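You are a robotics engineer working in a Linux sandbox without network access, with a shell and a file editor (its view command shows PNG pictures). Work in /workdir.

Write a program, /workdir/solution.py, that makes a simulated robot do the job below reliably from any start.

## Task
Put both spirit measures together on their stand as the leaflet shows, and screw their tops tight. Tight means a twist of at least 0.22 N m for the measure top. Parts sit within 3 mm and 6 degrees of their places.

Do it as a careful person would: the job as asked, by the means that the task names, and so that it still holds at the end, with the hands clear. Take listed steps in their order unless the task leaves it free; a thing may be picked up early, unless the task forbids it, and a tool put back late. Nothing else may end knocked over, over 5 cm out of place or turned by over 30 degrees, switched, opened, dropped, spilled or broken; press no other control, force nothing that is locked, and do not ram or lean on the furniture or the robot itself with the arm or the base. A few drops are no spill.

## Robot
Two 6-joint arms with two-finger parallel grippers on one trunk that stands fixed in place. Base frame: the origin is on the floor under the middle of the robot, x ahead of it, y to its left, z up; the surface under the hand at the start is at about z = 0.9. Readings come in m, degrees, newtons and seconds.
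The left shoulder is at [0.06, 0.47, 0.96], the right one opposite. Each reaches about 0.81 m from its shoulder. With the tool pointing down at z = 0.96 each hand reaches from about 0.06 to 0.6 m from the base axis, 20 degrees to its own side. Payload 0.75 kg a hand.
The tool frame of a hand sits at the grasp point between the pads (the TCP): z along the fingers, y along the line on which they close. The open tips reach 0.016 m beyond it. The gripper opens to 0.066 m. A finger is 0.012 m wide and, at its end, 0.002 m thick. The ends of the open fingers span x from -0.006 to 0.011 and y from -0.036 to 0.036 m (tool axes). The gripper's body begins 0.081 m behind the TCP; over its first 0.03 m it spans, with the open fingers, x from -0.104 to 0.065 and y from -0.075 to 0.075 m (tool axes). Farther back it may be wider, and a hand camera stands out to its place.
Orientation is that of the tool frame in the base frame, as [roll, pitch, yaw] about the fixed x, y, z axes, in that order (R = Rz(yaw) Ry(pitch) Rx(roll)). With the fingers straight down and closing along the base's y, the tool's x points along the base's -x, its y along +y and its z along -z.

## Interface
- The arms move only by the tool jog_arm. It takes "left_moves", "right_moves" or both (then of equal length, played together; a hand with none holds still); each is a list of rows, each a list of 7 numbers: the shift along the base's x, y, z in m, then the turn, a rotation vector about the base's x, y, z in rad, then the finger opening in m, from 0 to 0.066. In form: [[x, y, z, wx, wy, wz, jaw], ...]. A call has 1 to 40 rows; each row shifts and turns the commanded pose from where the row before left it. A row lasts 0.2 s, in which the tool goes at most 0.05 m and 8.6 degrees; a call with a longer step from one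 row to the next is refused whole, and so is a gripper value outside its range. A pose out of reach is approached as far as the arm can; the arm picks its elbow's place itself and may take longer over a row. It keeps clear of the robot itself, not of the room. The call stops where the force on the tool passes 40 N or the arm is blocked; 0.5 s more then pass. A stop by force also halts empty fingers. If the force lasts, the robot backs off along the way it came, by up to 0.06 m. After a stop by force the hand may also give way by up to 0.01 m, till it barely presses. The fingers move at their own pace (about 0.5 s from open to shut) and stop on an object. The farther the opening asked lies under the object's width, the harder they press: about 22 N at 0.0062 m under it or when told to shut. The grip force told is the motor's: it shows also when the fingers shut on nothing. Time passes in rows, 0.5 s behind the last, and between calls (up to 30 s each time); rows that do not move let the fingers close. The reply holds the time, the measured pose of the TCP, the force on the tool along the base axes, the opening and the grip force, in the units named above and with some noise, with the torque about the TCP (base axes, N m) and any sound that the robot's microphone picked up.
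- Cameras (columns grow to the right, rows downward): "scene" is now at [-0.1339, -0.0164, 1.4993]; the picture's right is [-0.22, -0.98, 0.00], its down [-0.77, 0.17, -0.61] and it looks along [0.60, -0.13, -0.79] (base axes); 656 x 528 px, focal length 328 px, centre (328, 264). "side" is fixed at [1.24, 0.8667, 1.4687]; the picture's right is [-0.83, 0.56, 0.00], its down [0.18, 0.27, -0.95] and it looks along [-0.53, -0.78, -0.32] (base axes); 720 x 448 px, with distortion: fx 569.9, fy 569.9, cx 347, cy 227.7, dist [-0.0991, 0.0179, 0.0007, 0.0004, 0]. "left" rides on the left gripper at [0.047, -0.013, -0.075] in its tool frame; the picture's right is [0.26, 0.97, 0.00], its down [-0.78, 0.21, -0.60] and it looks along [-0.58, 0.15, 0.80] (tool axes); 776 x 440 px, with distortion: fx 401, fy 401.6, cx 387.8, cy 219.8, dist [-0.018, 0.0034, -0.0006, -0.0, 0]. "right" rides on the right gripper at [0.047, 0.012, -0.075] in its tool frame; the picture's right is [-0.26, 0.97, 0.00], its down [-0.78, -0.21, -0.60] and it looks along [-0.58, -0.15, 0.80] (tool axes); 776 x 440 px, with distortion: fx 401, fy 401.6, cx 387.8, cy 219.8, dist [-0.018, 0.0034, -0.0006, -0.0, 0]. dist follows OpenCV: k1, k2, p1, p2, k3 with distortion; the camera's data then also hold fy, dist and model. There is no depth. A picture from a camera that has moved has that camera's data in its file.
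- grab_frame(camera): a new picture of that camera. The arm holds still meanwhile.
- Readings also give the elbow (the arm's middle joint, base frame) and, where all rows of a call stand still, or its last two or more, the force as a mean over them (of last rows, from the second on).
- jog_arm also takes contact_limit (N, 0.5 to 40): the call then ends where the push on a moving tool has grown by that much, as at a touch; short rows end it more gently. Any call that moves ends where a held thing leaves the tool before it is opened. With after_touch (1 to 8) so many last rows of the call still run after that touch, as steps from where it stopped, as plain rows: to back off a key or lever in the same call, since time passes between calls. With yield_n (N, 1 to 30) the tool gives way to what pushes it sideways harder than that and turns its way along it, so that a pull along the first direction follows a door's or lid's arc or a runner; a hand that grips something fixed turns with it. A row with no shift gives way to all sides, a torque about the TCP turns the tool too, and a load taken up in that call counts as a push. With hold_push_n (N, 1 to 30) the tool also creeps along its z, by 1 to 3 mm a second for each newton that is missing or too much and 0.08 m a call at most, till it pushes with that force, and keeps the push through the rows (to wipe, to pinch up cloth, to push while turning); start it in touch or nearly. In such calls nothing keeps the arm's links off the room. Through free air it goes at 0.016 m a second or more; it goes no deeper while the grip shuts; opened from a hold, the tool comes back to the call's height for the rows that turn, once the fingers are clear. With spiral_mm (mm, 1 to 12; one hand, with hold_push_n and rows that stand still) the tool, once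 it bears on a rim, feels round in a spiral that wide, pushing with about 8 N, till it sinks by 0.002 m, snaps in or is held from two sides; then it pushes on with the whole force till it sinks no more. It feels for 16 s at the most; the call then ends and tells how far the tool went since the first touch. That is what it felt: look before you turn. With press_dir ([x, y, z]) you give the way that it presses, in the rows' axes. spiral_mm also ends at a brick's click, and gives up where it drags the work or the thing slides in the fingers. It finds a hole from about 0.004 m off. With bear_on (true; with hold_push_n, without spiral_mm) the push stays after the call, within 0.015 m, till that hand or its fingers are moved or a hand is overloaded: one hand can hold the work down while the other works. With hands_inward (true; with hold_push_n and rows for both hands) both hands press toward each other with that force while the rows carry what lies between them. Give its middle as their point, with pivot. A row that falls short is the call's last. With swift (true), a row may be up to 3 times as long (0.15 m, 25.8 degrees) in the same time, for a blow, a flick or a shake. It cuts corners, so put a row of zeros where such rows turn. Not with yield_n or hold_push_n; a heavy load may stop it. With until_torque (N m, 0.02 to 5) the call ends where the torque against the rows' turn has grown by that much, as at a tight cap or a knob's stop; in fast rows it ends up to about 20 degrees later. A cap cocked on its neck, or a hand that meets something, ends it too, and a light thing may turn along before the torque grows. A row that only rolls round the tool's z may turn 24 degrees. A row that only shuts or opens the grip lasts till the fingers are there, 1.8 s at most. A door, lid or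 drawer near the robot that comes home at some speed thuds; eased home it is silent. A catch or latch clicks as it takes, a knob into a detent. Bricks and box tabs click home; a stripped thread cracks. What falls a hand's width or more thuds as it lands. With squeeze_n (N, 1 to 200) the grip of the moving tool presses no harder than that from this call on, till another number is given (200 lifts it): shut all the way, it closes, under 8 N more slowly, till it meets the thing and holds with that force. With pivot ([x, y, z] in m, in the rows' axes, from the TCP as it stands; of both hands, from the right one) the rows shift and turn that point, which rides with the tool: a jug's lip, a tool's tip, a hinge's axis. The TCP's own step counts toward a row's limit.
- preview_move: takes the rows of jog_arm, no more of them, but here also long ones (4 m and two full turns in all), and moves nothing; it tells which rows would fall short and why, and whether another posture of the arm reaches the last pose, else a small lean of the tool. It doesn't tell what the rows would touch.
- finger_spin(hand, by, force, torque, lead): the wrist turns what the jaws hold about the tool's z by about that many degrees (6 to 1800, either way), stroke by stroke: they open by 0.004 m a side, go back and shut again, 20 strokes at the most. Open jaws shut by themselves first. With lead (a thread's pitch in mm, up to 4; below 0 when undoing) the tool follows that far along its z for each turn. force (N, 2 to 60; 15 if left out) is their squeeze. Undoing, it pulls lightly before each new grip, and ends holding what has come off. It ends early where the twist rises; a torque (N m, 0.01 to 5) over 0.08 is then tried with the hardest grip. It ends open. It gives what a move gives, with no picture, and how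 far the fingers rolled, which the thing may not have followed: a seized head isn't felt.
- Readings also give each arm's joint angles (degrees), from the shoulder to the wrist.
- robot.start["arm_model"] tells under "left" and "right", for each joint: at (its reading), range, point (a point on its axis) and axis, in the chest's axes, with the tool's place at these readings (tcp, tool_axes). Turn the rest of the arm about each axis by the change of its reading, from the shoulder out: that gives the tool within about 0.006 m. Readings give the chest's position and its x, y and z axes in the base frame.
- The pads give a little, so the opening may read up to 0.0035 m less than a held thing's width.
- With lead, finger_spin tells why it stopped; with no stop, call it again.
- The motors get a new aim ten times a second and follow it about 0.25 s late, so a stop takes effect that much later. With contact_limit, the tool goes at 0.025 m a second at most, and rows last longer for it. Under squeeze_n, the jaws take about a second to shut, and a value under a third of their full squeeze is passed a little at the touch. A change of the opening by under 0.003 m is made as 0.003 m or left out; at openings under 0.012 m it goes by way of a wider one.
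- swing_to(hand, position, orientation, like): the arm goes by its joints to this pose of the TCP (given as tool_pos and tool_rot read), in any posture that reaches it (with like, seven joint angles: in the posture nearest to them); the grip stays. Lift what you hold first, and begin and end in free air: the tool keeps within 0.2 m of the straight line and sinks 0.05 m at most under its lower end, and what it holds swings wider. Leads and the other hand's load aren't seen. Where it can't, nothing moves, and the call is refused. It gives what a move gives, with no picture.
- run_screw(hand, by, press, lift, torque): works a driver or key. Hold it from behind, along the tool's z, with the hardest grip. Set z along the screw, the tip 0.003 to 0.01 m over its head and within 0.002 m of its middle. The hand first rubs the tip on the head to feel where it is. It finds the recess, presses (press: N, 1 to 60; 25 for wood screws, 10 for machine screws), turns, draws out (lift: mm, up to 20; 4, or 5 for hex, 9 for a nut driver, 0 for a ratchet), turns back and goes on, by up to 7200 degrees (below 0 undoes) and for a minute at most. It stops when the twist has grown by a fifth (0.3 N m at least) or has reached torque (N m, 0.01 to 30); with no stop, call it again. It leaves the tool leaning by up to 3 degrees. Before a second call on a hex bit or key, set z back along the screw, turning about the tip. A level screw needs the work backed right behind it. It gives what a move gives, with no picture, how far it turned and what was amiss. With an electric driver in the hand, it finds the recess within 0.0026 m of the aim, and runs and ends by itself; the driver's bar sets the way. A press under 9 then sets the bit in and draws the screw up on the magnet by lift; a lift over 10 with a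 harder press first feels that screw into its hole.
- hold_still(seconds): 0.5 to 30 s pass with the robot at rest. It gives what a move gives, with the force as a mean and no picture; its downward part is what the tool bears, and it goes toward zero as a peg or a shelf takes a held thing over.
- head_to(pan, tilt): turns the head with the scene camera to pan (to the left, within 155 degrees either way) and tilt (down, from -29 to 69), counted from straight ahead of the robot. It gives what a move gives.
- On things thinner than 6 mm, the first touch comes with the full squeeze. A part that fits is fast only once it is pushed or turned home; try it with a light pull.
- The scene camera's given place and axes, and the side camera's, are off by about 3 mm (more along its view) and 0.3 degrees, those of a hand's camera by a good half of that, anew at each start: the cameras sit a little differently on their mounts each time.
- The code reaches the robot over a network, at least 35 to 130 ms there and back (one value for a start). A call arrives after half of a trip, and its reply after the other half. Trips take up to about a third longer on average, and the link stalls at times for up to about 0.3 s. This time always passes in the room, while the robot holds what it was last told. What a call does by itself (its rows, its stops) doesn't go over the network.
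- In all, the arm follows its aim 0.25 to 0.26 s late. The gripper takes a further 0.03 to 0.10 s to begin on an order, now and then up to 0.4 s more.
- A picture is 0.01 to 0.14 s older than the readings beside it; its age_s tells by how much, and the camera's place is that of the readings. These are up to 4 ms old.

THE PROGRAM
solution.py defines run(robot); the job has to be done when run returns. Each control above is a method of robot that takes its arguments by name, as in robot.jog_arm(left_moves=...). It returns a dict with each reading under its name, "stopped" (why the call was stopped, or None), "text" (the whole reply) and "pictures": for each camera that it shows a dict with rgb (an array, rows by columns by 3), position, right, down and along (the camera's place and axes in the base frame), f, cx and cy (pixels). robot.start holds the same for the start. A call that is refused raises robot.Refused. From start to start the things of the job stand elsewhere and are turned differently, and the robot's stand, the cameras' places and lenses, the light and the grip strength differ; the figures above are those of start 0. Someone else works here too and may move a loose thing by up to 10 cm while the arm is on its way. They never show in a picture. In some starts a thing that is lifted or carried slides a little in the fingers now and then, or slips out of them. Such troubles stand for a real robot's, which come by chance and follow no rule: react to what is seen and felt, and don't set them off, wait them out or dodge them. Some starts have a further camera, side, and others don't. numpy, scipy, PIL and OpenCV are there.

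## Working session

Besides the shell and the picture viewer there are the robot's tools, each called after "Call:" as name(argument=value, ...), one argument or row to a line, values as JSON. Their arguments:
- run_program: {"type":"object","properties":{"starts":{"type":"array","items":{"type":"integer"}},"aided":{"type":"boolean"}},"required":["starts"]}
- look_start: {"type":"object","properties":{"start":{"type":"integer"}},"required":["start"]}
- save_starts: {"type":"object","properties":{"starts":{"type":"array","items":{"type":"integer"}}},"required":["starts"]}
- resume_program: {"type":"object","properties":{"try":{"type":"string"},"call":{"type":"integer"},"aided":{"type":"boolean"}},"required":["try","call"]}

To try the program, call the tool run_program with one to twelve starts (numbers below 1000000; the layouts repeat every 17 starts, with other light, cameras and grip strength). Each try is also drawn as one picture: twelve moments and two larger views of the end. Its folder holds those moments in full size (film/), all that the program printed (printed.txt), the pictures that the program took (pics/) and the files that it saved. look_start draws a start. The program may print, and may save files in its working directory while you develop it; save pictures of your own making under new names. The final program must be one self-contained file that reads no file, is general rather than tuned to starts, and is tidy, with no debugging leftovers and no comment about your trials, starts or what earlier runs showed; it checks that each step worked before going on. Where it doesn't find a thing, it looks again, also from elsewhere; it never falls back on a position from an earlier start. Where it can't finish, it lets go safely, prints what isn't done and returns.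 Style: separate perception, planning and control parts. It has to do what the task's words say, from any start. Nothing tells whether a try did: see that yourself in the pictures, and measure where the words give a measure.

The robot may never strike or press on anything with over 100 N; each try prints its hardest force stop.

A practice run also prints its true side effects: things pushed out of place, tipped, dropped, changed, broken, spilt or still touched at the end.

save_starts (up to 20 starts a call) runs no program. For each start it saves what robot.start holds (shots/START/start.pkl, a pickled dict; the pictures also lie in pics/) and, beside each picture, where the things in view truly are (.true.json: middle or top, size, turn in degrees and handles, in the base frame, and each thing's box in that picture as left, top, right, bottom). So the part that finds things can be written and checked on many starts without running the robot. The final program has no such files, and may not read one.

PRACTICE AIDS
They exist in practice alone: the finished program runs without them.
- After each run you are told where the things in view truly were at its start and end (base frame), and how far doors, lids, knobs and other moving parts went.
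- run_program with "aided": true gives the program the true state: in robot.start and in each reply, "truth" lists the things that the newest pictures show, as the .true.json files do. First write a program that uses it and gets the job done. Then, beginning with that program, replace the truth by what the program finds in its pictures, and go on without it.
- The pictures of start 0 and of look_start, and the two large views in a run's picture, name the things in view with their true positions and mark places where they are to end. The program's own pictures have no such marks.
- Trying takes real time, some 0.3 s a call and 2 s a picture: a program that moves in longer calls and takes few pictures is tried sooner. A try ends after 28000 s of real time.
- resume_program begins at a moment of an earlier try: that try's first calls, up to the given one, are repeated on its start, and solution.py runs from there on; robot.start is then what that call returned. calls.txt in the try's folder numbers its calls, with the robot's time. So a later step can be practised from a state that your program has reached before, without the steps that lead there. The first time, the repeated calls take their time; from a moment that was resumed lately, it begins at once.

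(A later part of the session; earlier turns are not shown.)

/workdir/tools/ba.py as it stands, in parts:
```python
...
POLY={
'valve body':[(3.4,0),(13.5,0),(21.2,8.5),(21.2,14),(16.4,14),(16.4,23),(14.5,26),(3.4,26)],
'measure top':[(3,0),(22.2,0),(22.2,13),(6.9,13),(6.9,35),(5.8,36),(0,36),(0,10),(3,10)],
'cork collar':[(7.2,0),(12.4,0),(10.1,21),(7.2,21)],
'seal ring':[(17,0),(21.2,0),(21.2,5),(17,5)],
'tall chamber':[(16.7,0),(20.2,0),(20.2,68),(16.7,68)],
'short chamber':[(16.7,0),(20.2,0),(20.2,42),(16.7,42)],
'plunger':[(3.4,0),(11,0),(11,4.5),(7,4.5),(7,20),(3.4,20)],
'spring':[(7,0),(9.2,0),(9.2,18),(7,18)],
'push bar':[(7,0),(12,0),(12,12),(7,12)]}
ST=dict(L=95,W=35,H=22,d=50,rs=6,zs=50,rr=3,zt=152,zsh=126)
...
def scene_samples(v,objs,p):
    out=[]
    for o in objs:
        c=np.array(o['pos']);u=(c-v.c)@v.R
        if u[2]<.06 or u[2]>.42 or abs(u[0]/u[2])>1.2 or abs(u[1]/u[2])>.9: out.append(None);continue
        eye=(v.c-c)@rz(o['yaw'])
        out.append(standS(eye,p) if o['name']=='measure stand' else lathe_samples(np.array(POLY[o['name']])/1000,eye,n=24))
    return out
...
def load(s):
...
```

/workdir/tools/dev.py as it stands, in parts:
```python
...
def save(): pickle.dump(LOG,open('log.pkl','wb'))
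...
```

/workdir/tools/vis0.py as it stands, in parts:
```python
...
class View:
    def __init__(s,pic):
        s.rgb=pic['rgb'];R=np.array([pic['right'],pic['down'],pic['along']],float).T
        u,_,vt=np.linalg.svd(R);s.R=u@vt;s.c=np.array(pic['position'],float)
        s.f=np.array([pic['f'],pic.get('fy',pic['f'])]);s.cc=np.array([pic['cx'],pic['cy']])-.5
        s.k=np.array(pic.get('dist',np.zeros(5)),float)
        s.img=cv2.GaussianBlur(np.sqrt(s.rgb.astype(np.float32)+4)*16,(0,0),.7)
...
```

View /workdir/view/a.png

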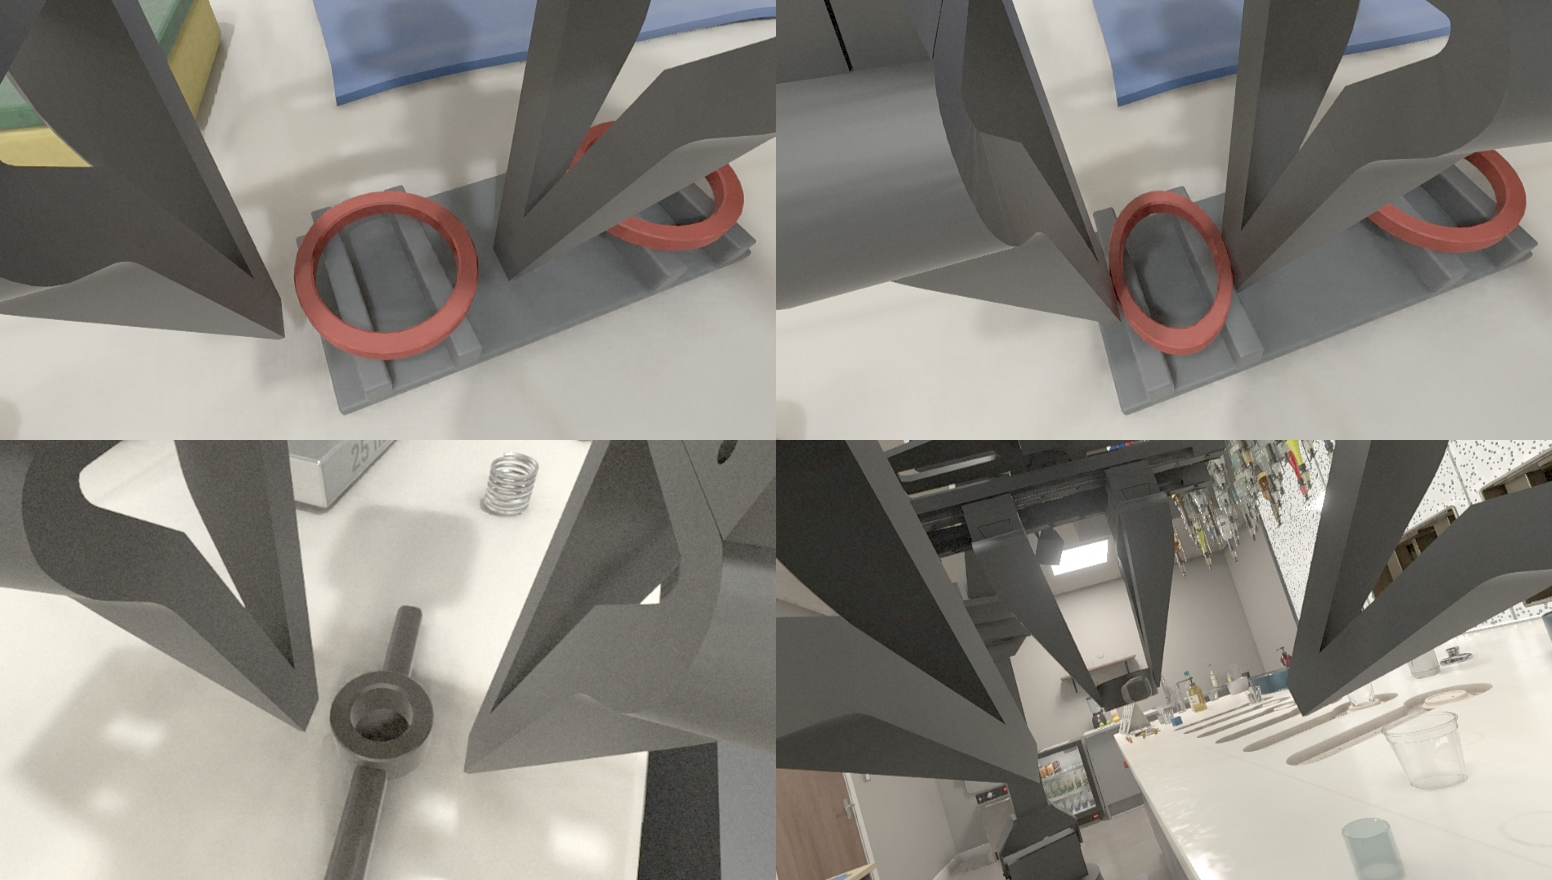

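```bash
mkdir -p /workdir/src; cd /workdir; cat > src/a_geometry.py <<'EOF'
"""Assembles two spirit measures on their stand, in the order of the leaflet.

The file has five parts: geometry, models, perception, planning and control.
Lengths are in metres and angles in radians; shapes are written down in millimetres.
"""
import copy
from dataclasses import dataclass, field

import cv2
import numpy as np
from scipy.spatial import ConvexHull
from scipy.spatial.transform import Rotation

# ======================================================================================
# Geometry
# ======================================================================================

MM = 0.001
DEG = np.pi / 180
TABLE = 0.9
HANDS = ("left", "right")
SHOULDER = {"left": np.array([0.06, 0.47, 0.96]), "right": np.array([0.06, -0.47, 0.96])}
UPPER_ARM, FOREARM, WRIST_TO_TCP = 0.30594, 0.3, 0.2


def turn(axis, angle):
    """Rotation matrices about the x, y or z axis (0, 1, 2)."""
    i, j = (axis + 1) % 3, (axis + 2) % 3
    matrix = np.zeros(np.shape(angle) + (3, 3))
    matrix[..., axis, axis] = 1
    matrix[..., i, i] = matrix[..., j, j] = np.cos(angle)
    matrix[..., j, i] = np.sin(angle)
    matrix[..., i, j] = -matrix[..., j, i]
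    return matrix


def pose(position=(0, 0, 0), rotation=np.eye(3)):
    position = np.asarray(position, float)
    matrix = np.zeros(position.shape[:-1] + (4, 4))
    matrix[..., :3, :3], matrix[..., :3, 3], matrix[..., 3, 3] = rotation, position, 1
    return matrix


def inverse(frame):
    return np.linalg.inv(frame)


def apply(frame, points):
    return np.asarray(points) @ frame[:3, :3].T + frame[:3, 3]


def shifted(frame, shift):
    return pose(frame[:3, 3] + shift, frame[:3, :3])


def raised(frame, height):
    return shifted(frame, (0, 0, height))


def nudged(frame, step):
    """The frame shifted by step[:3] and turned about its own origin by step[3:]."""
    rotation = Rotation.from_rotvec(step[..., 3:]).as_matrix()
    return pose(frame[..., :3, 3] + step[..., :3], rotation @ frame[..., :3, :3])


def difference(start, end):
    """The step that nudges one frame into another."""
    rotation = end[..., :3, :3] @ np.swapaxes(start[..., :3, :3], -1, -2)
    return np.concatenate([end[..., :3, 3] - start[..., :3, 3],
                           Rotation.from_matrix(rotation).as_rotvec()], -1)


def wrap(angle, period=2 * np.pi):
    return (angle + period / 2) % period - period / 2


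def heading(frame):
    return np.arctan2(frame[1, 0], frame[0, 0])


def length(vectors):
    return np.linalg.norm(vectors, axis=-1)


def forward_kinematics(shoulder, joints):
    q = np.moveaxis(joints, -1, 0)
    upper = turn(2, q[0]) @ turn(1, q[1])
    lower = upper @ turn(1, q[2])
    tool = lower @ turn(2, q[3]) @ turn(1, q[4]) @ turn(2, q[5])
    return pose(shoulder + UPPER_ARM * upper[..., 2] + FOREARM * lower[..., 2]
                + WRIST_TO_TCP * tool[..., 2], tool)


def inverse_kinematics(shoulder, tool):
    """Joint angles with the elbow up; beyond its reach the arm comes out stretched."""
    x, y, z = np.moveaxis(tool[..., :3, 3] - WRIST_TO_TCP * tool[..., :3, 2] - shoulder, -1, 0)
    cosine = (x * x + y * y + z * z - UPPER_ARM ** 2 - FOREARM ** 2) / (2 * UPPER_ARM * FOREARM)
    elbow, waist = np.arccos(np.clip(cosine, -1, 1)), np.arctan2(y, x)
    lift = np.arctan2(np.hypot(x, y), z) - np.arctan2(FOREARM * np.sin(elbow),
                                                      UPPER_ARM + FOREARM * np.cos(elbow))
    wrist = np.swapaxes(turn(2, waist) @ turn(1, lift + elbow), -1, -2) @ tool[..., :3, :3]
    return np.stack([waist, lift, elbow, np.arctan2(wrist[..., 1, 2], wrist[..., 0, 2]),
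                     np.arccos(np.clip(wrist[..., 2, 2], -1, 1)),
                     np.arctan2(wrist[..., 2, 1], -wrist[..., 2, 0])], -1)


def pointing(yaw, tilt=0.0):
    """Tool axes with the fingers down, their tips swung out by tilt in the direction yaw."""
    return turn(2, yaw) @ turn(1, np.pi - tilt)


class Tube:
    """An upright cylinder or cone, with or without a bore."""

    def __init__(self, low, high, radius, top_radius=None, bore=0.0, clear=False):
        self.base = np.array([0, 0, low * MM])
        self.height, self.bore, self.clear = (high - low) * MM, bore * MM, clear
        self.radius, self.top_radius = radius * MM, (top_radius or radius) * MM

    def moved(self, shift):
        other = copy.copy(self)
        other.base = self.base + shift
        return other

    def radius_at(self, z):
        return self.radius + (self.top_radius - self.radius) * z / self.height

    def _around(self, radius, z, angle):
        radius, z, angle = np.broadcast_arrays(radius, z, angle)
        return self.base + np.stack([radius * np.cos(angle), radius * np.sin(angle), z], -1)

    def edges(self, eye, step):
        """Points on the rims and on the two flanks seen from the eye, with their directions."""
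        points, tangents = [], []
        for radius, z in ((self.radius, 0), (self.top_radius, self.height), (self.bore, self.height)):
            angle = np.linspace(0, 2 * np.pi, int(np.ceil(2 * np.pi * radius / step)), endpoint=False)
            points.append(self._around(radius, z, angle))
            tangents.append(np.stack([-np.sin(angle), np.cos(angle), 0 * angle], -1))
        x, y, z = eye - self.base
        cosine = self.radius_at(z) / max(np.hypot(x, y), 1e-6)
        if abs(cosine) < 1:
            z = np.arange(step / 2, self.height, step)
            for angle in np.arctan2(y, x) + np.arccos(cosine) * np.array([1, -1]):
                points.append(self._around(self.radius_at(z), z, angle))
                tangents.append(self._around(self.radius_at(z + 1), z + 1, angle) - points[-1])
        return np.vstack(points), np.vstack(tangents)

    def hides(self, points, eye):
        start, way = points - self.base, eye - points
        rise = np.where(np.abs(way[:, 2]) < 1e-9, 1e-9, way[:, 2])
        ends = np.stack([1e-5 - start[:, 2], self.height - 1e-5 - start[:, 2]]) / rise
        first, last = np.maximum(ends.min(0), 0.6 * MM / length(way)), np.minimum(ends.max(0), 1)
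        nearest = -(start * way)[:, :2].sum(1) / np.maximum((way[:, :2] ** 2).sum(1), 1e-12)
        probes = start + np.stack([first, np.clip(nearest, first, last), last])[..., None] * way
        out = length(probes[..., :2])
        inside = (out < self.radius_at(probes[..., 2]) - 0.05 * MM).any(0)
        return inside & (first < last) & (out.max(0) > self.bore) & (not self.clear)

    def skin(self, step):
        angle = np.linspace(0, 2 * np.pi, max(6, int(2 * np.pi * self.radius / step)), endpoint=False)
        count = int(np.ceil(self.height / step))
        z = (np.arange(count)[:, None] + 0.5) * self.height / count
        return np.vstack([self._around(self.radius_at(z), z, angle).reshape(-1, 3),
                          self._around((self.top_radius + self.bore) / 2, self.height, angle)])

    def distance(self, points):
        local = points - self.base
        return np.maximum(length(local[:, :2]) - max(self.radius, self.top_radius),
                          np.abs(local[:, 2] - self.height / 2) - self.height / 2)


class Hull:
    """A convex solid, given by its corners."""

    def __init__(self, corners):
        self.corners = np.array(corners) * MM
        self.planes = np.unique(ConvexHull(self.corners).equations.round(9), axis=0)

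    def moved(self, shift):
        other = copy.copy(self)
        other.corners = self.corners + shift
        other.planes = np.c_[self.planes[:, :3], self.planes[:, 3] - self.planes[:, :3] @ shift]
        return other

    def hides(self, points, eye):
        way = eye - points
        out = points @ self.planes[:, :3].T + self.planes[:, 3] + 0.05 * MM
        rate = way @ self.planes[:, :3].T
        rate = np.where(np.abs(rate) < 1e-12, 1e-12, rate)
        first = np.where(rate < 0, -out / rate, 0).max(1)
        last = np.where(rate > 0, -out / rate, 1).min(1)
        return np.maximum(first, 0) < last

    def distance(self, points):
        return (points @ self.planes[:, :3].T + self.planes[:, 3]).max(1)


class Box(Hull):
    def __init__(self, xs, ys, zs):
        super().__init__([(x, y, z) for x in xs for y in ys for z in zs])

    def edges(self, eye, step):
        pairs = [(i, i + bit) for bit in (1, 2, 4) for i in range(8) if not i & bit]
        return along_lines(self.corners[np.array(pairs)], step)

    def skin(self, step):
        low, high = self.corners[0], self.corners[7]
        axes = [np.linspace(a, b, int((b - a) / step) + 2) for a, b in zip(low, high)]
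        points = np.stack(np.meshgrid(*axes), -1).reshape(-1, 3)
        return points[self.distance(points) > -1e-6]


def along_lines(lines, step):
    """Evenly spaced points on line segments, with their directions."""
    points, tangents = [], []
    for start, end in lines:
        count = int(length(end - start) / step) + 1
        points.append(start + (np.arange(count)[:, None] + 0.5) / count * (end - start))
        tangents.append(np.tile((end - start) / length(end - start), (count, 1)))
    return np.vstack(points), np.vstack(tangents)


def moved(shape, shift):
    return [solid.moved(np.asarray(shift, float)) for solid in shape]


def hidden(shape, points, eye):
    return np.any([solid.hides(points, eye) for solid in shape], 0)


def skin(shape, step):
    return np.vstack([solid.skin(step) for solid in shape])


EOF
cat > src/b_models.py <<'EOF'
# ======================================================================================
# Models of the gripper, the parts and the stand
# ======================================================================================

FULL_OPENING = 0.066
TIP_LENGTH = 16 * MM
FINGER_CORNERS = [(-1.7, 0, 16), (7.9, 0, 16), (-1.7, 2.7, 16), (7.9, 2.7, 16), (-33, 4, -81),
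                  (28, 4, -81), (-33, 43, -81), (28, 43, -81)]
CARRIAGE_CORNERS = [(-15, 12, -38), (20, 12, -38), (-15, 90, -38), (20, 90, -38),
                    (-15, 2, -81), (30, 2, -81), (-15, 90, -81), (30, 90, -81)]
FINGER = {side: Hull(np.multiply(FINGER_CORNERS, (1, side, 1))) for side in (1, -1)}
CARRIAGE = {side: Hull(np.multiply(CARRIAGE_CORNERS, (1, side, 1))) for side in (1, -1)}
GRIPPER_BODY = [Box((-104, 65), (-75, 75), (-150, -81)), Box((30, 68), (-32, 32), (-100, -66))]


def fingers(opening):
    return [FINGER[side].moved(np.array([0, side * opening / 2, 0])) for side in (1, -1)]


def blinkers(opening):
    """All that blocks the view of a hand's own camera."""
    return fingers(opening) + [CARRIAGE[side].moved(np.array([0, side * opening / 2, 0]))
                               for side in (1, -1)]


class FingerTips:
    """The edges of the open fingers that stand out in the hand's own picture."""

    CORNERS = np.array([(-16.36, 4.03, -26.1), (-1.66, -0.17, 15.87), (7.91, -0.17, 15.87),
                        (7.91, 2.56, 15.87), (16.73, 20.2, -26.1)]) * MM

    def __init__(self, opening):
        sides = [(self.CORNERS + (0, opening / 2, 0)) * (1, side, 1) for side in (1, -1)]
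        self.lines = [corners[[i, i + 1]] for corners in sides for i in (0, 1, 3)]

    def edges(self, eye, step):
        return along_lines(self.lines, step)

    def hides(self, points, eye):
        return np.zeros(len(points), bool)


@dataclass(eq=False)
class Kind:
    """A sort of part. Its frame is the middle of its underside."""
    name: str
    shape: list
    count: int = 2
    foot: float = 0.0           # height above the table at which it is laid out
    period: float = 0.0         # turn after which it looks the same again; 0 if it is round
    colour: tuple = ()          # log brightness, redness and yellowness against the table
    spread: tuple = ()          # how much these vary

    def __post_init__(self):
        self.skin = skin(self.shape, 4 * MM)
        self.height = self.skin[:, 2].max()
        self.radius = length(self.skin[:, :2]).max()


BLACK = dict(colour=(-1.6, 0.0, 0.0), spread=(0.5, 0.1, 0.15))
GLASSY = dict(colour=(-0.1, -0.08, -0.04), spread=(0.2, 0.04, 0.06))
BAR = Kind("push bar", [Tube(0, 12, 12, bore=7), Box((12, 42), (-3.4, 3.4), (2.5, 9.5)),
                        Box((-42, -12), (-3.4, 3.4), (2.5, 9.5))], period=np.pi, **BLACK)
SPRING = Kind("spring", [Tube(0, 18, 8.9, bore=7)], colour=(-0.4, 0.0, -0.03), spread=(0.3, 0.05, 0.06))
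BODY = Kind("valve body", [Tube(0, 8.5, 13.5, 21.1, 3.4), Tube(8.5, 14, 21.1, bore=3.4),
                           Tube(14, 23, 16.4, bore=3.4), Tube(23, 26, 16.4, 14.5, 3.4)], **BLACK)
RING = Kind("seal ring", [Tube(0, 5, 21.2, bore=17)], foot=13 * MM,
            colour=(-1.1, 1.3, 0.7), spread=(0.5, 0.4, 0.4))
PLUNGER = Kind("plunger", [Tube(0, 4.5, 10.8, bore=3.4), Tube(4.5, 20, 6.9, bore=3.4)],
               colour=(-0.1, 0.0, 0.02), spread=(0.2, 0.04, 0.05))
SHORT_CHAMBER = Kind("short chamber", [Tube(0, 42, 20.2, bore=16.7, clear=True)], count=1, **GLASSY)
TALL_CHAMBER = Kind("tall chamber", [Tube(0, 68, 20.2, bore=16.7, clear=True)], count=1, **GLASSY)
TOP = Kind("measure top", [Tube(0, 13, 22.2), Tube(13, 35.6, 6.9)], **BLACK)
CORK = Kind("cork collar", [Tube(0, 21, 12.4, 10.1, 7.2)], colour=(-0.8, 0.45, 0.8), spread=(0.4, 0.2, 0.3))
PARTS = [BAR, SPRING, BODY, RING, PLUNGER, SHORT_CHAMBER, TALL_CHAMBER, TOP, CORK]


@dataclass(eq=False)
class Rod:
    name: str
    offset: float               # from the middle of the stand, along its length
    top: float                  # height of its tip above the table
    chamber: Kind

    def seat(self, kind):
        """Where a part belongs on this rod, in the frame of the stand."""
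        lid = 71 * MM + self.chamber.height
        height = {BAR: 22 * MM, SPRING: 34 * MM, BODY: 52 * MM, RING: 66 * MM, PLUNGER: 78 * MM,
                  self.chamber: 71 * MM, TOP: lid, CORK: lid + 13 * MM}[kind]
        return np.array([self.offset, 0, height])

    def shape(self):
        tip = self.top / MM
        return moved([Tube(22, 52, 6.5), Tube(52, tip - 0.3, 3)], (self.offset, 0, 0))


SHORT_ROD = Rod("25 ml", -52 * MM, 126 * MM, SHORT_CHAMBER)
TALL_ROD = Rod("50 ml", 52 * MM, 152 * MM, TALL_CHAMBER)
RODS = [SHORT_ROD, TALL_ROD]
STAND = Kind("measure stand", [Box((-94.8, 94.8), (-34.5, 34.5), (0, 21.8))] + SHORT_ROD.shape()
             + TALL_ROD.shape(), count=1, period=2 * np.pi, colour=(-0.5, -0.03, -0.05), spread=(0.6, 0.1, 0.1))


EOF
cat > src/c_vision.py <<'EOF'
# ======================================================================================
# Perception
# ======================================================================================

DIRECTIONS = 8


class View:
    """One picture. Frames and points that are handed to it are in the camera's axes."""

    def __init__(self, picture, hand=None, opening=None):
        self.rgb, self.hand, self.opening = picture["rgb"], hand, opening
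        axes = np.array([picture["right"], picture["down"], picture["along"]], float).T
        self.told = pose(picture["position"], Rotation.from_matrix(axes).as_matrix())
        self.focal = np.array([picture["f"], picture.get("fy", picture["f"])])
        self.centre = np.array([picture["cx"], picture["cy"]]) - 0.5
        self.distortion = np.array(picture.get("dist", np.zeros(5)), float)
        self.size = np.array(self.rgb.shape[1::-1])
        self.image = cv2.GaussianBlur(np.sqrt(self.rgb.astype(np.float32) + 4) * 16, (0, 0), 0.7)
        self.blockers = []      # (shape, its frame): what may stand in front of other things
        self._responses = {}

    def project(self, points):
        depth = np.maximum(points[..., 2], 0.005)
        x, y = np.clip(points[..., 0] / depth, -2, 2), np.clip(points[..., 1] / depth, -2, 2)
        square, (k1, k2, p1, p2, _) = x * x + y * y, self.distortion
        gain = 1 + square * (k1 + square * k2)
        bent = np.stack([x * gain + 2 * p1 * x * y + p2 * (square + 2 * x * x),
                         y * gain + 2 * p2 * x * y + p1 * (square + 2 * y * y)], -1)
        return bent * self.focal + self.centre

    def shows(self, points, margin=3):
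        pixels = self.project(points)
        free = ((pixels > margin) & (pixels < self.size - 1 - margin)).all(1)
        for shape, frame in self.blockers:
            back = inverse(frame)
            free &= ~hidden(shape, apply(back, points), back[:3, 3])
        return free

    def outline(self, shape, frame, spacing=3.0):
        """The visible edge points of a shape, their normals in the picture, and the share in view."""
        eye = inverse(frame)[:3, 3]
        step = spacing * max(frame[2, 3], 0.05) / self.focal[0]
        points, tangents = map(np.vstack, zip(*(solid.edges(eye, step) for solid in shape)))
        front = ~hidden(shape, points, eye)
        free = front & self.shows(apply(frame, points))
        points, tangents = points[free], tangents[free]
        along = self.project(apply(frame, points + 1e-4 * tangents)) - self.project(apply(frame, points))
        normals = along[:, ::-1] * (-1, 1) / (length(along)[:, None] + 1e-12)
        return points, normals, free.sum() / max(front.sum(), 1)

    def sample(self, image, pixels):
        grid = np.asarray(pixels, np.float32)
        return cv2.remap(image, grid[..., 0], grid[..., 1], cv2.INTER_LINEAR, borderMode=cv2.BORDER_REPLICATE)

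    def nearest_edges(self, pixels, normals, reach):
        """How far along each normal the likeliest edge lies, and how clear it is (0 to 1)."""
        offsets = np.arange(-reach - 1, reach + 1.01, 0.5)
        line = pixels[:, None] + offsets[:, None] * normals[:, None]
        sideways = (normals[:, ::-1] * (1, -1))[:, None]
        profile = sum(self.sample(self.image, line + k * sideways) for k in (-1, 0, 1)) / 3
        slope = np.sqrt(((profile[:, 2:] - profile[:, :-2]) ** 2).mean(-1))
        before, here, after, offsets = slope[:, :-2], slope[:, 1:-1], slope[:, 2:], offsets[2:-2]
        peak = (here >= before) & (here >= after) & (here > 1.8)
        merit = peak * np.sqrt(np.minimum(here, 20)) * np.exp(-0.5 * (offsets / (0.6 * reach)) ** 2)
        best = np.arange(len(pixels)), merit.argmax(1)
        bend = np.minimum(before[best] - 2 * here[best] + after[best], -1e-6)
        found = merit[best] > 0
        return (found * (offsets[best[1]] + 0.25 * (before[best] - after[best]) / bend),
                found * np.minimum(here[best] / 8, 1))

    def responses(self, slack):
        """Per edge direction, how well the picture has such an edge within slack pixels."""
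        if slack not in self._responses:
            smooth = cv2.GaussianBlur(self.image, (0, 0), 0.3 + 0.3 * slack)
            across, down = cv2.Sobel(smooth, -1, 1, 0) / 8, cv2.Sobel(smooth, -1, 0, 1) / 8
            slopes = [cv2.transform(cv2.pow(across * float(np.cos(a)) + down * float(np.sin(a)), 2),
                                    np.full((1, 3), 1 / 3)) for a in np.arange(DIRECTIONS) * np.pi / DIRECTIONS]
            maps = []
            for k, slope in enumerate(slopes):
                total = slope + slopes[k - DIRECTIONS // 2] + 3.0
                match = np.clip(2 * slope / total - 1, 0, 1)
                maps.append(cv2.dilate(match, np.ones((2 * slack - 1,) * 2, np.uint8)) * 0.6 + match * 0.4)
            self._responses[slack] = np.stack(maps)
        return self._responses[slack]

    def scores(self, shape, frame, shifts, slack=2, count=90):
        """How well the outline of a shape meets edges, for each of many shifts of it."""
        points, normals, share = self.outline(shape, frame)
        if share < 0.3 or len(points) < 8:
            return np.zeros(len(shifts))
        some = np.linspace(0, len(points) - 1, min(count, len(points))).astype(int)
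        bins = np.round(np.arctan2(normals[some, 1], normals[some, 0]) * DIRECTIONS / np.pi).astype(int)
        pixels = self.project(apply(frame, points[some]) + shifts[:, None])
        column, row = np.moveaxis(np.clip(pixels + 0.5, 0, self.size - 1).astype(int), -1, 0)
        return self.responses(slack)[bins % DIRECTIONS, row, column].mean(1)


@dataclass
class Fit:
    frame: np.ndarray           # of the thing, in the camera's axes
    information: np.ndarray     # about a nudge of that frame
    support: float              # share of the visible outline that lies on edges
    share: float                # share of the outline that is in view


def fit_shape(view, shape, frame, doubt, reaches=(6, 4, 3, 2, 2), expected=None):
    """Draws the outline of a shape onto the edges of a picture.

    doubt is the covariance of the frame around the expected one (by default, the first guess).
    """
    expected, prior = frame if expected is None else expected, np.linalg.inv(doubt)
    for reach in reaches:
        points, normals, share = view.outline(shape, frame)
        if len(points) < 10:
            return Fit(frame, np.zeros((6, 6)), 0.0, share)
        seen = apply(frame, points)
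        miss, clarity = view.nearest_edges(view.project(seen), normals, reach)
        slope = np.c_[normals, -(normals * seen[:, :2]).sum(1) / seen[:, 2]] * view.focal[0] / seen[:, 2:]
        slope = np.c_[slope, np.cross(seen - frame[:3, 3], slope)]
        step, worth = np.zeros(6), min(1.0, 40 / len(points)) / 0.35 ** 2
        for _ in range(4):
            weight = worth * clarity / (1 + ((miss - slope @ step) / (0.3 * reach)) ** 2)
            information = slope.T @ (slope * weight[:, None])
            step = np.linalg.solve(information + prior,
                                   slope.T @ (weight * miss) + prior @ difference(frame, expected))
        frame = nudged(frame, step)
    on_edge = np.minimum(clarity * 2.5, 1) * np.exp(-0.5 * ((miss - slope @ step) / 0.9) ** 2)
    return Fit(frame, information, float(on_edge.mean()), share)


def doubt_of(shift, tilt, spin=None, axes=np.eye(3)):
    """A covariance for a nudge, from spreads along and about the given axes."""
    spreads = np.r_[np.broadcast_to(shift, 3), tilt, tilt, tilt if spin is None else spin]
    both = np.kron(np.eye(2), axes)
    return both @ np.diag(spreads ** 2) @ both.T


def colour_of(view, kind, frame):
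    """Log brightness, redness and yellowness of a thing against the table round it."""
    eye = inverse(frame)[:3, 3]
    own = kind.skin[~hidden(kind.shape, kind.skin, eye)]
    angle = np.linspace(0, 2 * np.pi, 24, endpoint=False)
    around = np.vstack([np.c_[np.cos(angle) * r, np.sin(angle) * r, 0 * angle - kind.foot]
                        for r in kind.radius + np.array([0.012, 0.025, 0.04])])
    colours = []
    for points in (own, around):
        points = apply(frame, points)
        points = points[view.shows(points)]
        if len(points) < 4:
            return np.full(3, np.inf)
        red, green, blue = np.log(view.sample(view.rgb, view.project(points)[None])[0] + 4.0).T
        colours.append(np.c_[(red + green + blue) / 3, red - green, (red + green) / 2 - blue])
    own, around = colours
    return np.median(own, 0) - np.median(around[around[:, 0] >= np.median(around[:, 0])], 0)


def colour_match(view, kind, frame):
    off = length((colour_of(view, kind, frame) - kind.colour) / kind.spread)
    return float(np.exp(-0.5 * max(off - 1.5, 0) ** 2))


def grid(half, step):
    ticks = np.arange(-half + step / 2, half, step)
    return np.stack(np.meshgrid(ticks, ticks, [0.0]), -1).reshape(-1, 3)


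@dataclass
class Find:
    kind: Kind
    fit: Fit
    merit: float


def promising(view, kind, centres):
    """Cheap test of where a kind could be at all: near edges, and dark if the kind is dark."""
    pixels = np.clip(view.project(centres) + 0.5, 0, view.size - 1).astype(int)
    if "busy" not in view._responses:
        view._responses["busy"] = cv2.blur(view.responses(2).max(0), (15, 15))
        brightness = cv2.blur(view.image.mean(-1), (3, 3))
        view._responses["dark"] = brightness < 0.78 * np.percentile(brightness, 80)
    dark = view._responses["dark"][pixels[:, 1], pixels[:, 0]]
    if kind.colour[0] < -1.2:
        return dark
    return view._responses["busy"][pixels[:, 1], pixels[:, 0]] > 0.12


def search_table(view, camera, kind, cells, doubt, half=0.03, keep=4):
    """Looks for things of a kind that stand in square cells of the table; the best come first."""
    into, guesses = inverse(camera), []
    yaws = np.arange(0, kind.period, 0.02 / kind.radius / 2) if kind.period else [0.0]
    for cell in cells:
        middle = np.r_[cell, TABLE + kind.foot]
        depth = apply(into, middle)[2]
        shifts = grid(half, max(2.2 * depth / view.focal[0], 0.7 * MM))
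        centres = apply(into, middle + shifts + (0, 0, kind.height / 2))
        shifts = shifts[view.shows(centres) & promising(view, kind, centres)]
        if len(shifts):
            middle, shifts = middle + shifts.mean(0), shifts - shifts.mean(0)
            for yaw in yaws:
                scores = view.scores(kind.shape, into @ pose(middle, turn(2, yaw)), shifts @ into[:3, :3].T)
                guesses.append((scores.max(), middle + shifts[scores.argmax()], yaw))
    finds, tried = [], []
    for score, place, yaw in sorted(guesses, key=lambda guess: -guess[0]):
        if score < 0.2 or len(finds) >= keep:
            break
        frame = into @ pose(place, turn(2, yaw))
        if all(length(place - other) > 0.015 for other in tried) and colour_match(view, kind, frame) > 0.1:
            tried.append(place)
            fit = fit_shape(view, kind.shape, frame, doubt(kind, frame), (4, 3, 2, 2))
            finds.append(Find(kind, fit, fit.support * colour_match(view, kind, fit.frame)))
    return sorted(finds, key=lambda find: -find.merit)


EOF
cat > tools/build.sh <<'EOF'
#!/bin/sh
cd /workdir; cat src/[a-y]_*.py > lib.py
EOF
chmod +x tools/build.sh; tools/build.sh
cat > /tmp/t1.py <<'EOF'
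import sys; sys.path.insert(0,'/workdir')
from lib import *
import pickle,time
from PIL import Image
def read(r,h): return pose(r[h+'_tool_pos'],Rotation.from_euler('xyz',r[h+'_tool_rot'],degrees=True).as_matrix())
L=pickle.load(open('runs/011_start0/log.pkl','rb'));ims=[]
for i in (15,2,12,32):
    l=L[i];h=l['hand'];v=View(l['pic']);T=inverse(v.told)@read(l['reading'],h);g=l['reading'][h+'_finger_gap']
    if i in(15,): 
        t=time.time();f=fit_shape(v,[FingerTips(g)],T,doubt_of(.002,.004),(16,12,8,5,3,2));print(difference(T,f.frame)*1000,f.support,time.time()-t);T=f.frame
    v.blockers=[(blinkers(g),T)]
    u=np.stack(np.meshgrid(np.arange(776),np.arange(440)),-1).reshape(-1,2);P=np.c_[(u-v.centre)/v.focal,np.ones(len(u))]*.3
    m=v.shows(P).reshape(440,776);im=(np.sqrt(v.rgb/255)*255).astype(np.uint8);im[cv2.morphologyEx(m.astype(np.uint8),cv2.MORPH_GRADIENT,np.ones((3,3)))>0]=(255,0,0);ims.append(im[::-1,::-1])
Image.fromarray(np.vstack([np.hstack(ims[i:i+2]) for i in (0,2)])).resize((1164,660)).save('view/a.png')
EOF
python /tmp/t1.py
```

```text
[-1.64012214  0.91760315 -0.0525708   0.46248793 -1.87736296 -2.32181466] 0.928926778094064 0.013835906982421875
```

View /workdir/view/a.png

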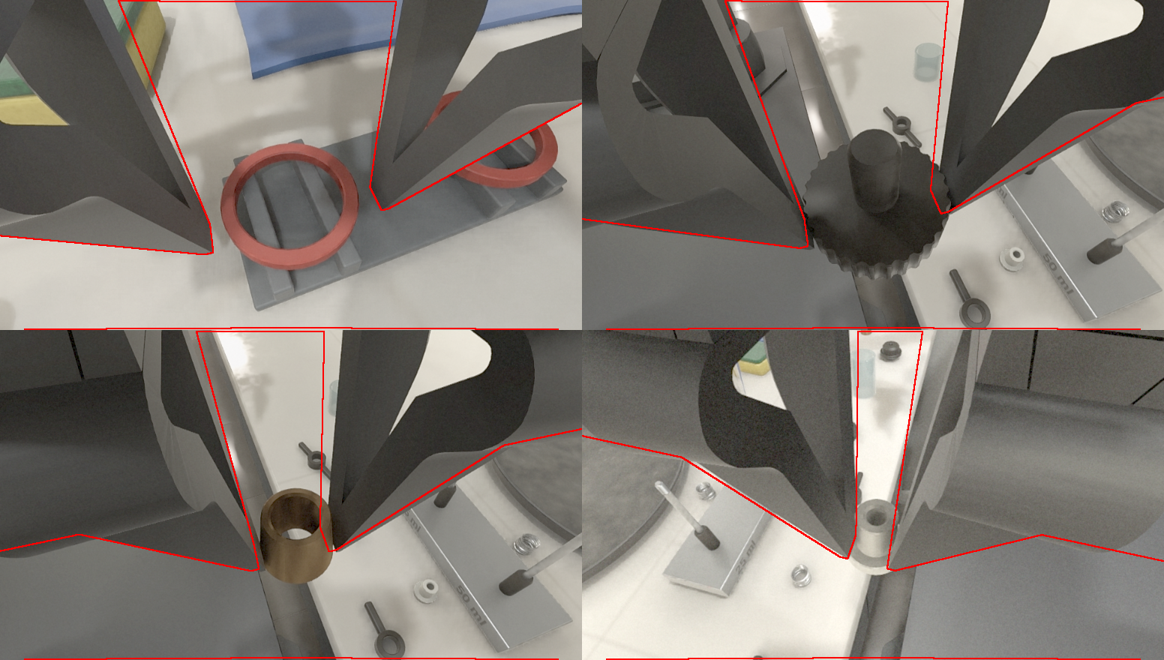

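```bash
cd /workdir; ls runs/010_start2 runs/010_start2/pics | head -20; cat runs/010_start2/pics/$(ls runs/010_start2/pics | grep json | sed -n 12p) | cut -c1-600; du -sh runs; df -h /workdir | tail -1; head -5 runs/010_start2/calls.txt | cut -c1-200; python -c "
import pickle
d=pickle.load(open('shots/0/start.pkl','rb'));print(list(d))"
```

```text
runs/010_start2:
calls.txt
film
film.png
log.pkl
log.txt
pics
printed.txt
solution.py

runs/010_start2/pics:
000_left.json
000_left.png
000_right.json
000_right.png
000_scene.json
000_scene.png
000_side.json
000_side.png
008_scene.json
{"position": [0.17, -0.2768, 1.1395], "right": [-0.0917, 0.9957, 0.0065], "down": [0.7993, 0.0696, 0.597], "along": [0.594, 0.06, -0.8022], "f": 401.0, "cx": 387.8, "cy": 219.8, "fy": 401.6, "dist": [-0.018, 0.0034, -0.0006, -0.0, 0], "model": "radial", "age_s": 0.036}
433M	runs
/dev/vda        252G  1.9G   80G   3% /
1 0.1 s preview_move
2 2.2 s jog_arm
3 4.4 s jog_arm
4 6.3 s jog_arm
5 8.4 s jog_arm
['stopped', 'text', 'clock', 'left_tool_pos', 'left_tool_rot', 'left_wrist_force', 'left_torque', 'left_finger_gap', 'left_grasp_force', 'left_joint angles', 'left_elbow', 'right_tool_pos', 'right_tool_rot', 'right_wrist_force', 'right_torque', 'right_finger_gap', 'right_grasp_force', 'right_joint angles', 'right_elbow', 'chest position', 'chest axes', 'head pan, tilt', 'pictures', 'arm_model']
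```

```bash
cd /workdir; python - <<'EOF'
s=open('src/c_vision.py').read()
s=s.replace("""    information: np.ndarray     # about a nudge of that frame
""","""    evidence: np.ndarray        # six equations [A | b] that a nudge of this frame should meet
""")
s=s.replace("return Fit(frame, np.zeros((6, 6)), 0.0, share)","return Fit(frame, np.zeros((6, 7)), 0.0, share)")
s=s.replace("""            information = slope.T @ (slope * weight[:, None])
            step = np.linalg.solve(information + prior,
""","""            step = np.linalg.solve(slope.T @ (slope * weight[:, None]) + prior,
""")
s=s.replace("""    on_edge = np.minimum(clarity * 2.5, 1) * np.exp(-0.5 * ((miss - slope @ step) / 0.9) ** 2)
    return Fit(frame, information, float(on_edge.mean()), share)""","""    miss = miss - slope @ step
    evidence = np.linalg.qr(np.c_[slope, miss] * np.sqrt(weight)[:, None], mode="r")[:6]
    on_edge = np.minimum(clarity * 2.5, 1) * np.exp(-0.5 * (miss / 0.9) ** 2)
    return Fit(frame, evidence, float(on_edge.mean()), share)""")
open('src/c_vision.py','w').write(s)
EOF
cat > src/d_world.py <<'EOF'
def told_pose(reply, hand):
    rotation = Rotation.from_euler("xyz", reply[hand + "_tool_rot"], degrees=True)
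    return pose(reply[hand + "_tool_pos"], rotation.as_matrix())


@dataclass(eq=False)
class Thing:
    """Something that stands on the table."""
    kind: Kind
    place: np.ndarray           # x, y and heading
    merits: list = field(default_factory=list)

    @property
    def frame(self):
        return pose((*self.place[:2], TABLE + self.kind.foot), turn(2, self.place[2]))


@dataclass
class Sighting:
    hand: str
    joints: np.ndarray
    thing: Thing                # None for the hand's own fingers
    frame: np.ndarray
    evidence: np.ndarray


class Rig:
    """Learns how the arms truly stand from what their cameras see.

    Each arm has 15 unknowns: six joint offsets, the shift of its shoulder, and the nudge of its
    camera on the hand. They are solved for together with the places of all things sighted.
    """

    SPREAD = np.r_[[0.02, 0.007, 0.007, 0.05, 0.025, 0.03], [4 * MM] * 3, [2 * MM] * 3, [0.004] * 3]
    FLOOR = np.diag(np.r_[[0.15 * MM] * 3, [0.002] * 3] ** 2)

    def __init__(self, start):
        self.mount = {hand: inverse(told_pose(start, hand)) @ View(start["pictures"][hand]).told
                      for hand in HANDS}
        self.errors = {hand: np.zeros(15) for hand in HANDS}
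        self.sightings = []

    def true_tool(self, hand, joints):
        errors = self.errors[hand]
        return forward_kinematics(SHOULDER[hand] + errors[6:9], joints + errors[:6])

    def joints_for(self, hand, tool):
        errors = self.errors[hand]
        return inverse_kinematics(SHOULDER[hand] + errors[6:9], tool) - errors[:6]

    def camera_on_hand(self, hand):
        return nudged(self.mount[hand], self.errors[hand][9:])

    def joints_of(self, view):
        return inverse_kinematics(SHOULDER[view.hand], view.told @ inverse(self.mount[view.hand]))

    def camera(self, view):
        if view.hand is None:
            return view.told
        return self.true_tool(view.hand, self.joints_of(view)) @ self.camera_on_hand(view.hand)

    def record(self, view, thing, fit):
        root = fit.evidence[:, :6]
        damping = np.linalg.cholesky(np.eye(6) + root @ self.FLOOR @ root.T)
        self.sightings.append(Sighting(view.hand, self.joints_of(view), thing, fit.frame,
                                       np.linalg.solve(damping, fit.evidence)))

    def forget(self, thing):
        self.sightings = [s for s in self.sightings if s.thing is not thing]

    def _misfit(self, errors, places):
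        """For each sighting, with its own row of unknowns: six residuals in standard deviations."""
        seen = self.sightings
        shoulders = np.array([SHOULDER[s.hand] for s in seen]) + errors[:, 6:9]
        tools = forward_kinematics(shoulders, np.array([s.joints for s in seen]) + errors[:, :6])
        cameras = tools @ nudged(np.array([self.mount[s.hand] for s in seen]), errors[:, 9:])
        heights = [TABLE + s.thing.kind.foot if s.thing else 0 for s in seen]
        frames = pose(np.c_[places[:, :2], heights], turn(2, places[:, 2]))
        frames = np.where(np.array([s.thing is None for s in seen])[:, None, None], tools, frames)
        steps = difference(np.array([s.frame for s in seen]), inverse(cameras) @ frames)
        evidence = np.array([s.evidence for s in seen])
        return np.einsum("nij,nj->ni", evidence[..., :6], steps) - evidence[..., 6]

    def adjust(self, rounds=4):
        """Robust least squares over all sightings; returns how badly each of them fits."""
        things = list(dict.fromkeys(s.thing for s in self.sightings))
        values = np.concatenate([self.errors[hand] for hand in HANDS]
                                + [thing.place if thing else np.zeros(3) for thing in things])
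        columns = np.array([np.r_[15 * HANDS.index(s.hand) + np.arange(15),
                                  30 + 3 * things.index(s.thing) + np.arange(3)] for s in self.sightings])
        stiffness = np.r_[self.SPREAD, self.SPREAD, np.tile([0.5, 0.5, 0.5], len(things))] ** -2.0
        for tolerance in np.geomspace(3.0 ** (rounds - 2), 3, rounds):
            own = values[columns]
            misfit = self._misfit(own[:, :15], own[:, 15:])
            slopes = np.zeros((len(own), 6, len(values)))
            for k, probe in enumerate(np.eye(18) * 1e-6):
                changed = self._misfit(own[:, :15] + probe[:15], own[:, 15:] + probe[15:])
                slopes[np.arange(len(own)), :, columns[:, k]] = (changed - misfit) / 1e-6
            weights = 1 / np.sqrt(1 + (length(misfit) / tolerance) ** 2)
            slopes = (slopes * weights[:, None, None]).reshape(-1, len(values))
            pull = slopes.T @ (misfit * weights[:, None]).ravel()
            pull[:30] += stiffness[:30] * values[:30]
            values = values - np.linalg.solve(slopes.T @ slopes + np.diag(stiffness), pull)
        self.errors = dict(zip(HANDS, values[:30].reshape(2, 15)))
        for thing, place in zip(things, values[30:].reshape(-1, 3)):
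            if thing:
                thing.place = place
        return length(self._misfit(values[columns][:, :15], values[columns][:, 15:]))


EOF
cat > src/f_arm.py <<'EOF'
# ======================================================================================
# Control
# ======================================================================================

class Arm:
    """Moves one arm through true poses, making up for the sag and the friction of its joints."""

    PLAY = np.array([2.5, 13.0, 5.0, 1.5, 4.0, 2.0]) * 1e-3    # command needed to start a joint

    def __init__(self, robot, rig, hand):
        self.robot, self.rig, self.hand = robot, rig, hand
        self.reply = robot.start
        self.command = told_pose(self.reply, hand)
        self.slack = np.zeros(6)
        self.opening = FULL_OPENING

    @property
    def joints(self):
        return inverse_kinematics(SHOULDER[self.hand], told_pose(self.reply, self.hand))

    @property
    def tool(self):
        return self.rig.true_tool(self.hand, self.joints)

    @property
    def gap(self):
        return self.reply[self.hand + "_finger_gap"]

    @property
    def force(self):
        return np.array(self.reply[self.hand + "_wrist_force"])

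    def accept(self, reply, restart=False):
        """Takes in a reply; after a stop the robot commands the pose that it has reached."""
        self.reply = reply
        if restart or reply["stopped"]:
            self.command, self.slack = told_pose(reply, self.hand), np.zeros(6)
        return not reply["stopped"]

    def send(self, rows, **options):
        for first in range(0, len(rows), 40):
            moves = {self.hand + "_moves": [[*map(float, row), float(self.opening)] for row in rows[first:first + 40]]}
            if not self.accept(self.robot.jog_arm(**moves, **options)):
                return False
        return True

    def follow(self, poses, rest=1, **options):
        """Goes through closely spaced poses; tells whether it came to the end without a stop."""
        shoulder, previous, rows = SHOULDER[self.hand], self.joints, []
        sag = inverse_kinematics(shoulder, self.command) - previous - self.slack
        for joints in self.rig.joints_for(self.hand, np.array(poses)):
            self.slack = np.clip(self.slack + 12 * (joints - previous), -self.PLAY, self.PLAY)
            command = forward_kinematics(shoulder, joints + sag + self.slack)
            step = difference(self.command, command)
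            count = int(max(length(step[:3]) / 0.048, length(step[3:]) / (8.4 * DEG))) + 1
            rows += [step / count] * count
            self.command, previous = command, joints
        return self.send(rows + [np.zeros(6)] * rest, **options)

    def move(self, target, pace=0.025, **options):
        """Goes along a straight line, by pace in each row."""
        start = self.tool
        step = difference(start, target)
        count = int(max(length(step[:3]) / pace, length(step[3:]) / (5 * DEG))) + 1
        return self.follow([nudged(start, step * (k + 1) / count) for k in range(count)], **options)

    def settle(self, target, sideways=0.3 * MM, upright=1.5 * MM, tries=5):
        """Corrects the pose until the tool is on the target within the given margins."""
        for _ in range(tries):
            step = difference(self.tool, target)
            step[2] *= abs(step[2]) > upright
            step[3:] *= length(step[3:]) > 0.5 * DEG
            if length(step[:2]) < sideways and not step[2:].any():
                return True
            self.move(nudged(self.tool, step), rest=0)
        return False

    def set_fingers(self, opening, squeeze=None, rows=1):
        self.opening = min(opening, FULL_OPENING)
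        self.send([np.zeros(6)] * rows, **({"squeeze_n": squeeze} if squeeze else {}))

    def look(self):
        view = View(self.robot.grab_frame(camera=self.hand)["pictures"][self.hand], self.hand, self.gap)
        view.blockers.append((blinkers(self.gap), inverse(self.rig.camera_on_hand(self.hand))))
        return view


EOF
cat > src/e_plan.py <<'EOF'
# ======================================================================================
# Planning
# ======================================================================================

REACH = 0.59                    # from shoulder to wrist, with the elbow still a little bent
CRUISE = 1.105                  # height of the TCP at which the fingers clear the rods
JOINT_LIMITS = np.array([(-100, 100), (-85, 78), (0, 160), (-120, 120), (12, 122), (-168, 168)]) * DEG


def reachable(hand, tools, reach=REACH):
    joints = inverse_kinematics(SHOULDER[hand], tools)
    stretch = length(tools[..., :3, 3] - WRIST_TO_TCP * tools[..., :3, 2] - SHOULDER[hand])
    return (stretch <= reach) & ((joints > JOINT_LIMITS[:, 0]) & (joints < JOINT_LIMITS[:, 1])).all(-1)


def bearing(hand, point):
    return np.arctan2(point[1] - SHOULDER[hand][1], point[0] - SHOULDER[hand][0])


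def stance_of(hand, tool):
    """A pose as bearing, distance and height from the shoulder, yaw against the bearing, and tilt."""
    x, y, z = tool[:3, 3]
    yaw, course = np.arctan2(-tool[0, 1], tool[1, 1]), bearing(hand, (x, y))
    tilt = np.arctan2(tool[0, 2] * np.cos(yaw) + tool[1, 2] * np.sin(yaw), -tool[2, 2])
    return np.array([course, length(tool[:2, 3] - SHOULDER[hand][:2]), z, wrap(yaw - course), tilt])


def tool_of(hand, stance):
    course, distance, z, yaw, tilt = stance
    x, y = SHOULDER[hand][:2] + distance * np.array([np.cos(course), np.sin(course)])
    return pose((x, y, z), pointing(course + yaw, tilt))


def drawn_in(hand, stance):
    """The stance, brought towards the shoulder as far as is needed to reach it."""
    _, distance, z, yaw, tilt = stance
    rise = z + WRIST_TO_TCP * np.cos(tilt) - SHOULDER[hand][2]
    lean = WRIST_TO_TCP * np.sin(tilt)
    farthest = lean * np.cos(yaw) + np.sqrt(REACH ** 2 - rise ** 2 - (lean * np.sin(yaw)) ** 2)
    return np.r_[stance[0], min(distance, farthest), stance[2:]]


def route(hand, start, goal, height=CRUISE):
    """Poses that lead up from the start, across at a safe height and down to the goal."""
    first, last = stance_of(hand, start), stance_of(hand, goal)
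    high = [drawn_in(hand, np.r_[end[:2], max(end[2], height), end[3:]]) for end in (first, last)]
    poses = []
    for a, b in zip([first] + high, high + [last]):
        scale = np.array([0.03 / max(a[1], b[1]), 0.03, 0.025, 6 * DEG, 5 * DEG])
        count = int(np.ceil(length((b - a) / scale) - 0.1))
        poses += [tool_of(hand, drawn_in(hand, a + (b - a) * (k + 1) / count)) for k in range(count)]
    return poses + [goal]


EOF
tools/build.sh
cat > tools/rec.py <<'EOF'
import pickle,time
class Rec:
    """Records every call and reply to rec.pkl."""
    def __init__(s,robot):
        s._r=robot;s.start=robot.start;s.Refused=robot.Refused;s._f=open('rec.pkl','wb');s.n=0;s.note('start',{},robot.start)
    def note(s,*a): pickle.dump(a,s._f);s._f.flush()
    def __getattr__(s,name):
        def call(**kw):
            s.n+=1
            try: r=getattr(s._r,name)(**kw)
            except s.Refused as e: s.note(name,kw,str(e));raise
            s.note(name,kw,r);s.last=r;return r
        return call
def load(d):
    out=[]
    with open(d+'/rec.pkl','rb') as f:
        while True:
            try: out.append(pickle.load(f))
            except (EOFError,pickle.UnpicklingError): return out
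def say(*a):
    with open('log.txt','a') as f: print(*a,file=f)
EOF
cat > solution.py <<'EOF'
import sys; sys.path[:0]=['/workdir','/workdir/tools']
from lib import *
from rec import Rec,say
np.set_printoptions(precision=1,suppress=True,linewidth=200)
def run(robot):
    robot=Rec(robot);rig=Rig(robot.start);arms={h:Arm(robot,rig,h) for h in HANDS}
    def go(h,T):
        a=arms[h];a.follow(route(h,a.tool,tool_of(h,drawn_in(h,stance_of(h,T)))))
    park=lambda h:tool_of(h,[0,.2,1.15,0,0])
    for h in HANDS: go(h,park(h))
    robot.head_to(pan=0,tilt=48);g=robot.grab_frame(camera='scene')
    t=[t for t in g['truth'] if 'stand' in t['name']][0];S=np.array(t['centre'][:2])
    for h,s in (('left',1),('right',-1)):
        a=arms[h]
        for yaw,back,tilt,z in ((-50*s,.13,15,1.11),(-5*s,.12,10,1.11)):
            yaw*=DEG;go(h,pose((*(S-back*np.array([np.cos(yaw),np.sin(yaw)])),z),pointing(yaw,tilt*DEG)));a.look()
        for dx,y in ((-.22,.17),(-.06,.2),(-.06,.5),(-.22,.5)):
            T=pose((S[0]+dx,y*s,1.11),pointing(0,15*DEG));go(h,T);a.look()
            if y==.2 and robot.start['clock']>=0:
                T=a.tool;rng=np.random.default_rng(1)
                for k in range(3):
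                    T2=shifted(T,np.r_[rng.normal(size=2)*.002,0]);n=robot.n;ok=a.settle(T2);say(h,ok,robot.n-n,difference(T2,a.tool)*1000)
        go(h,park(h))
EOF
```

```text
(no output)
```

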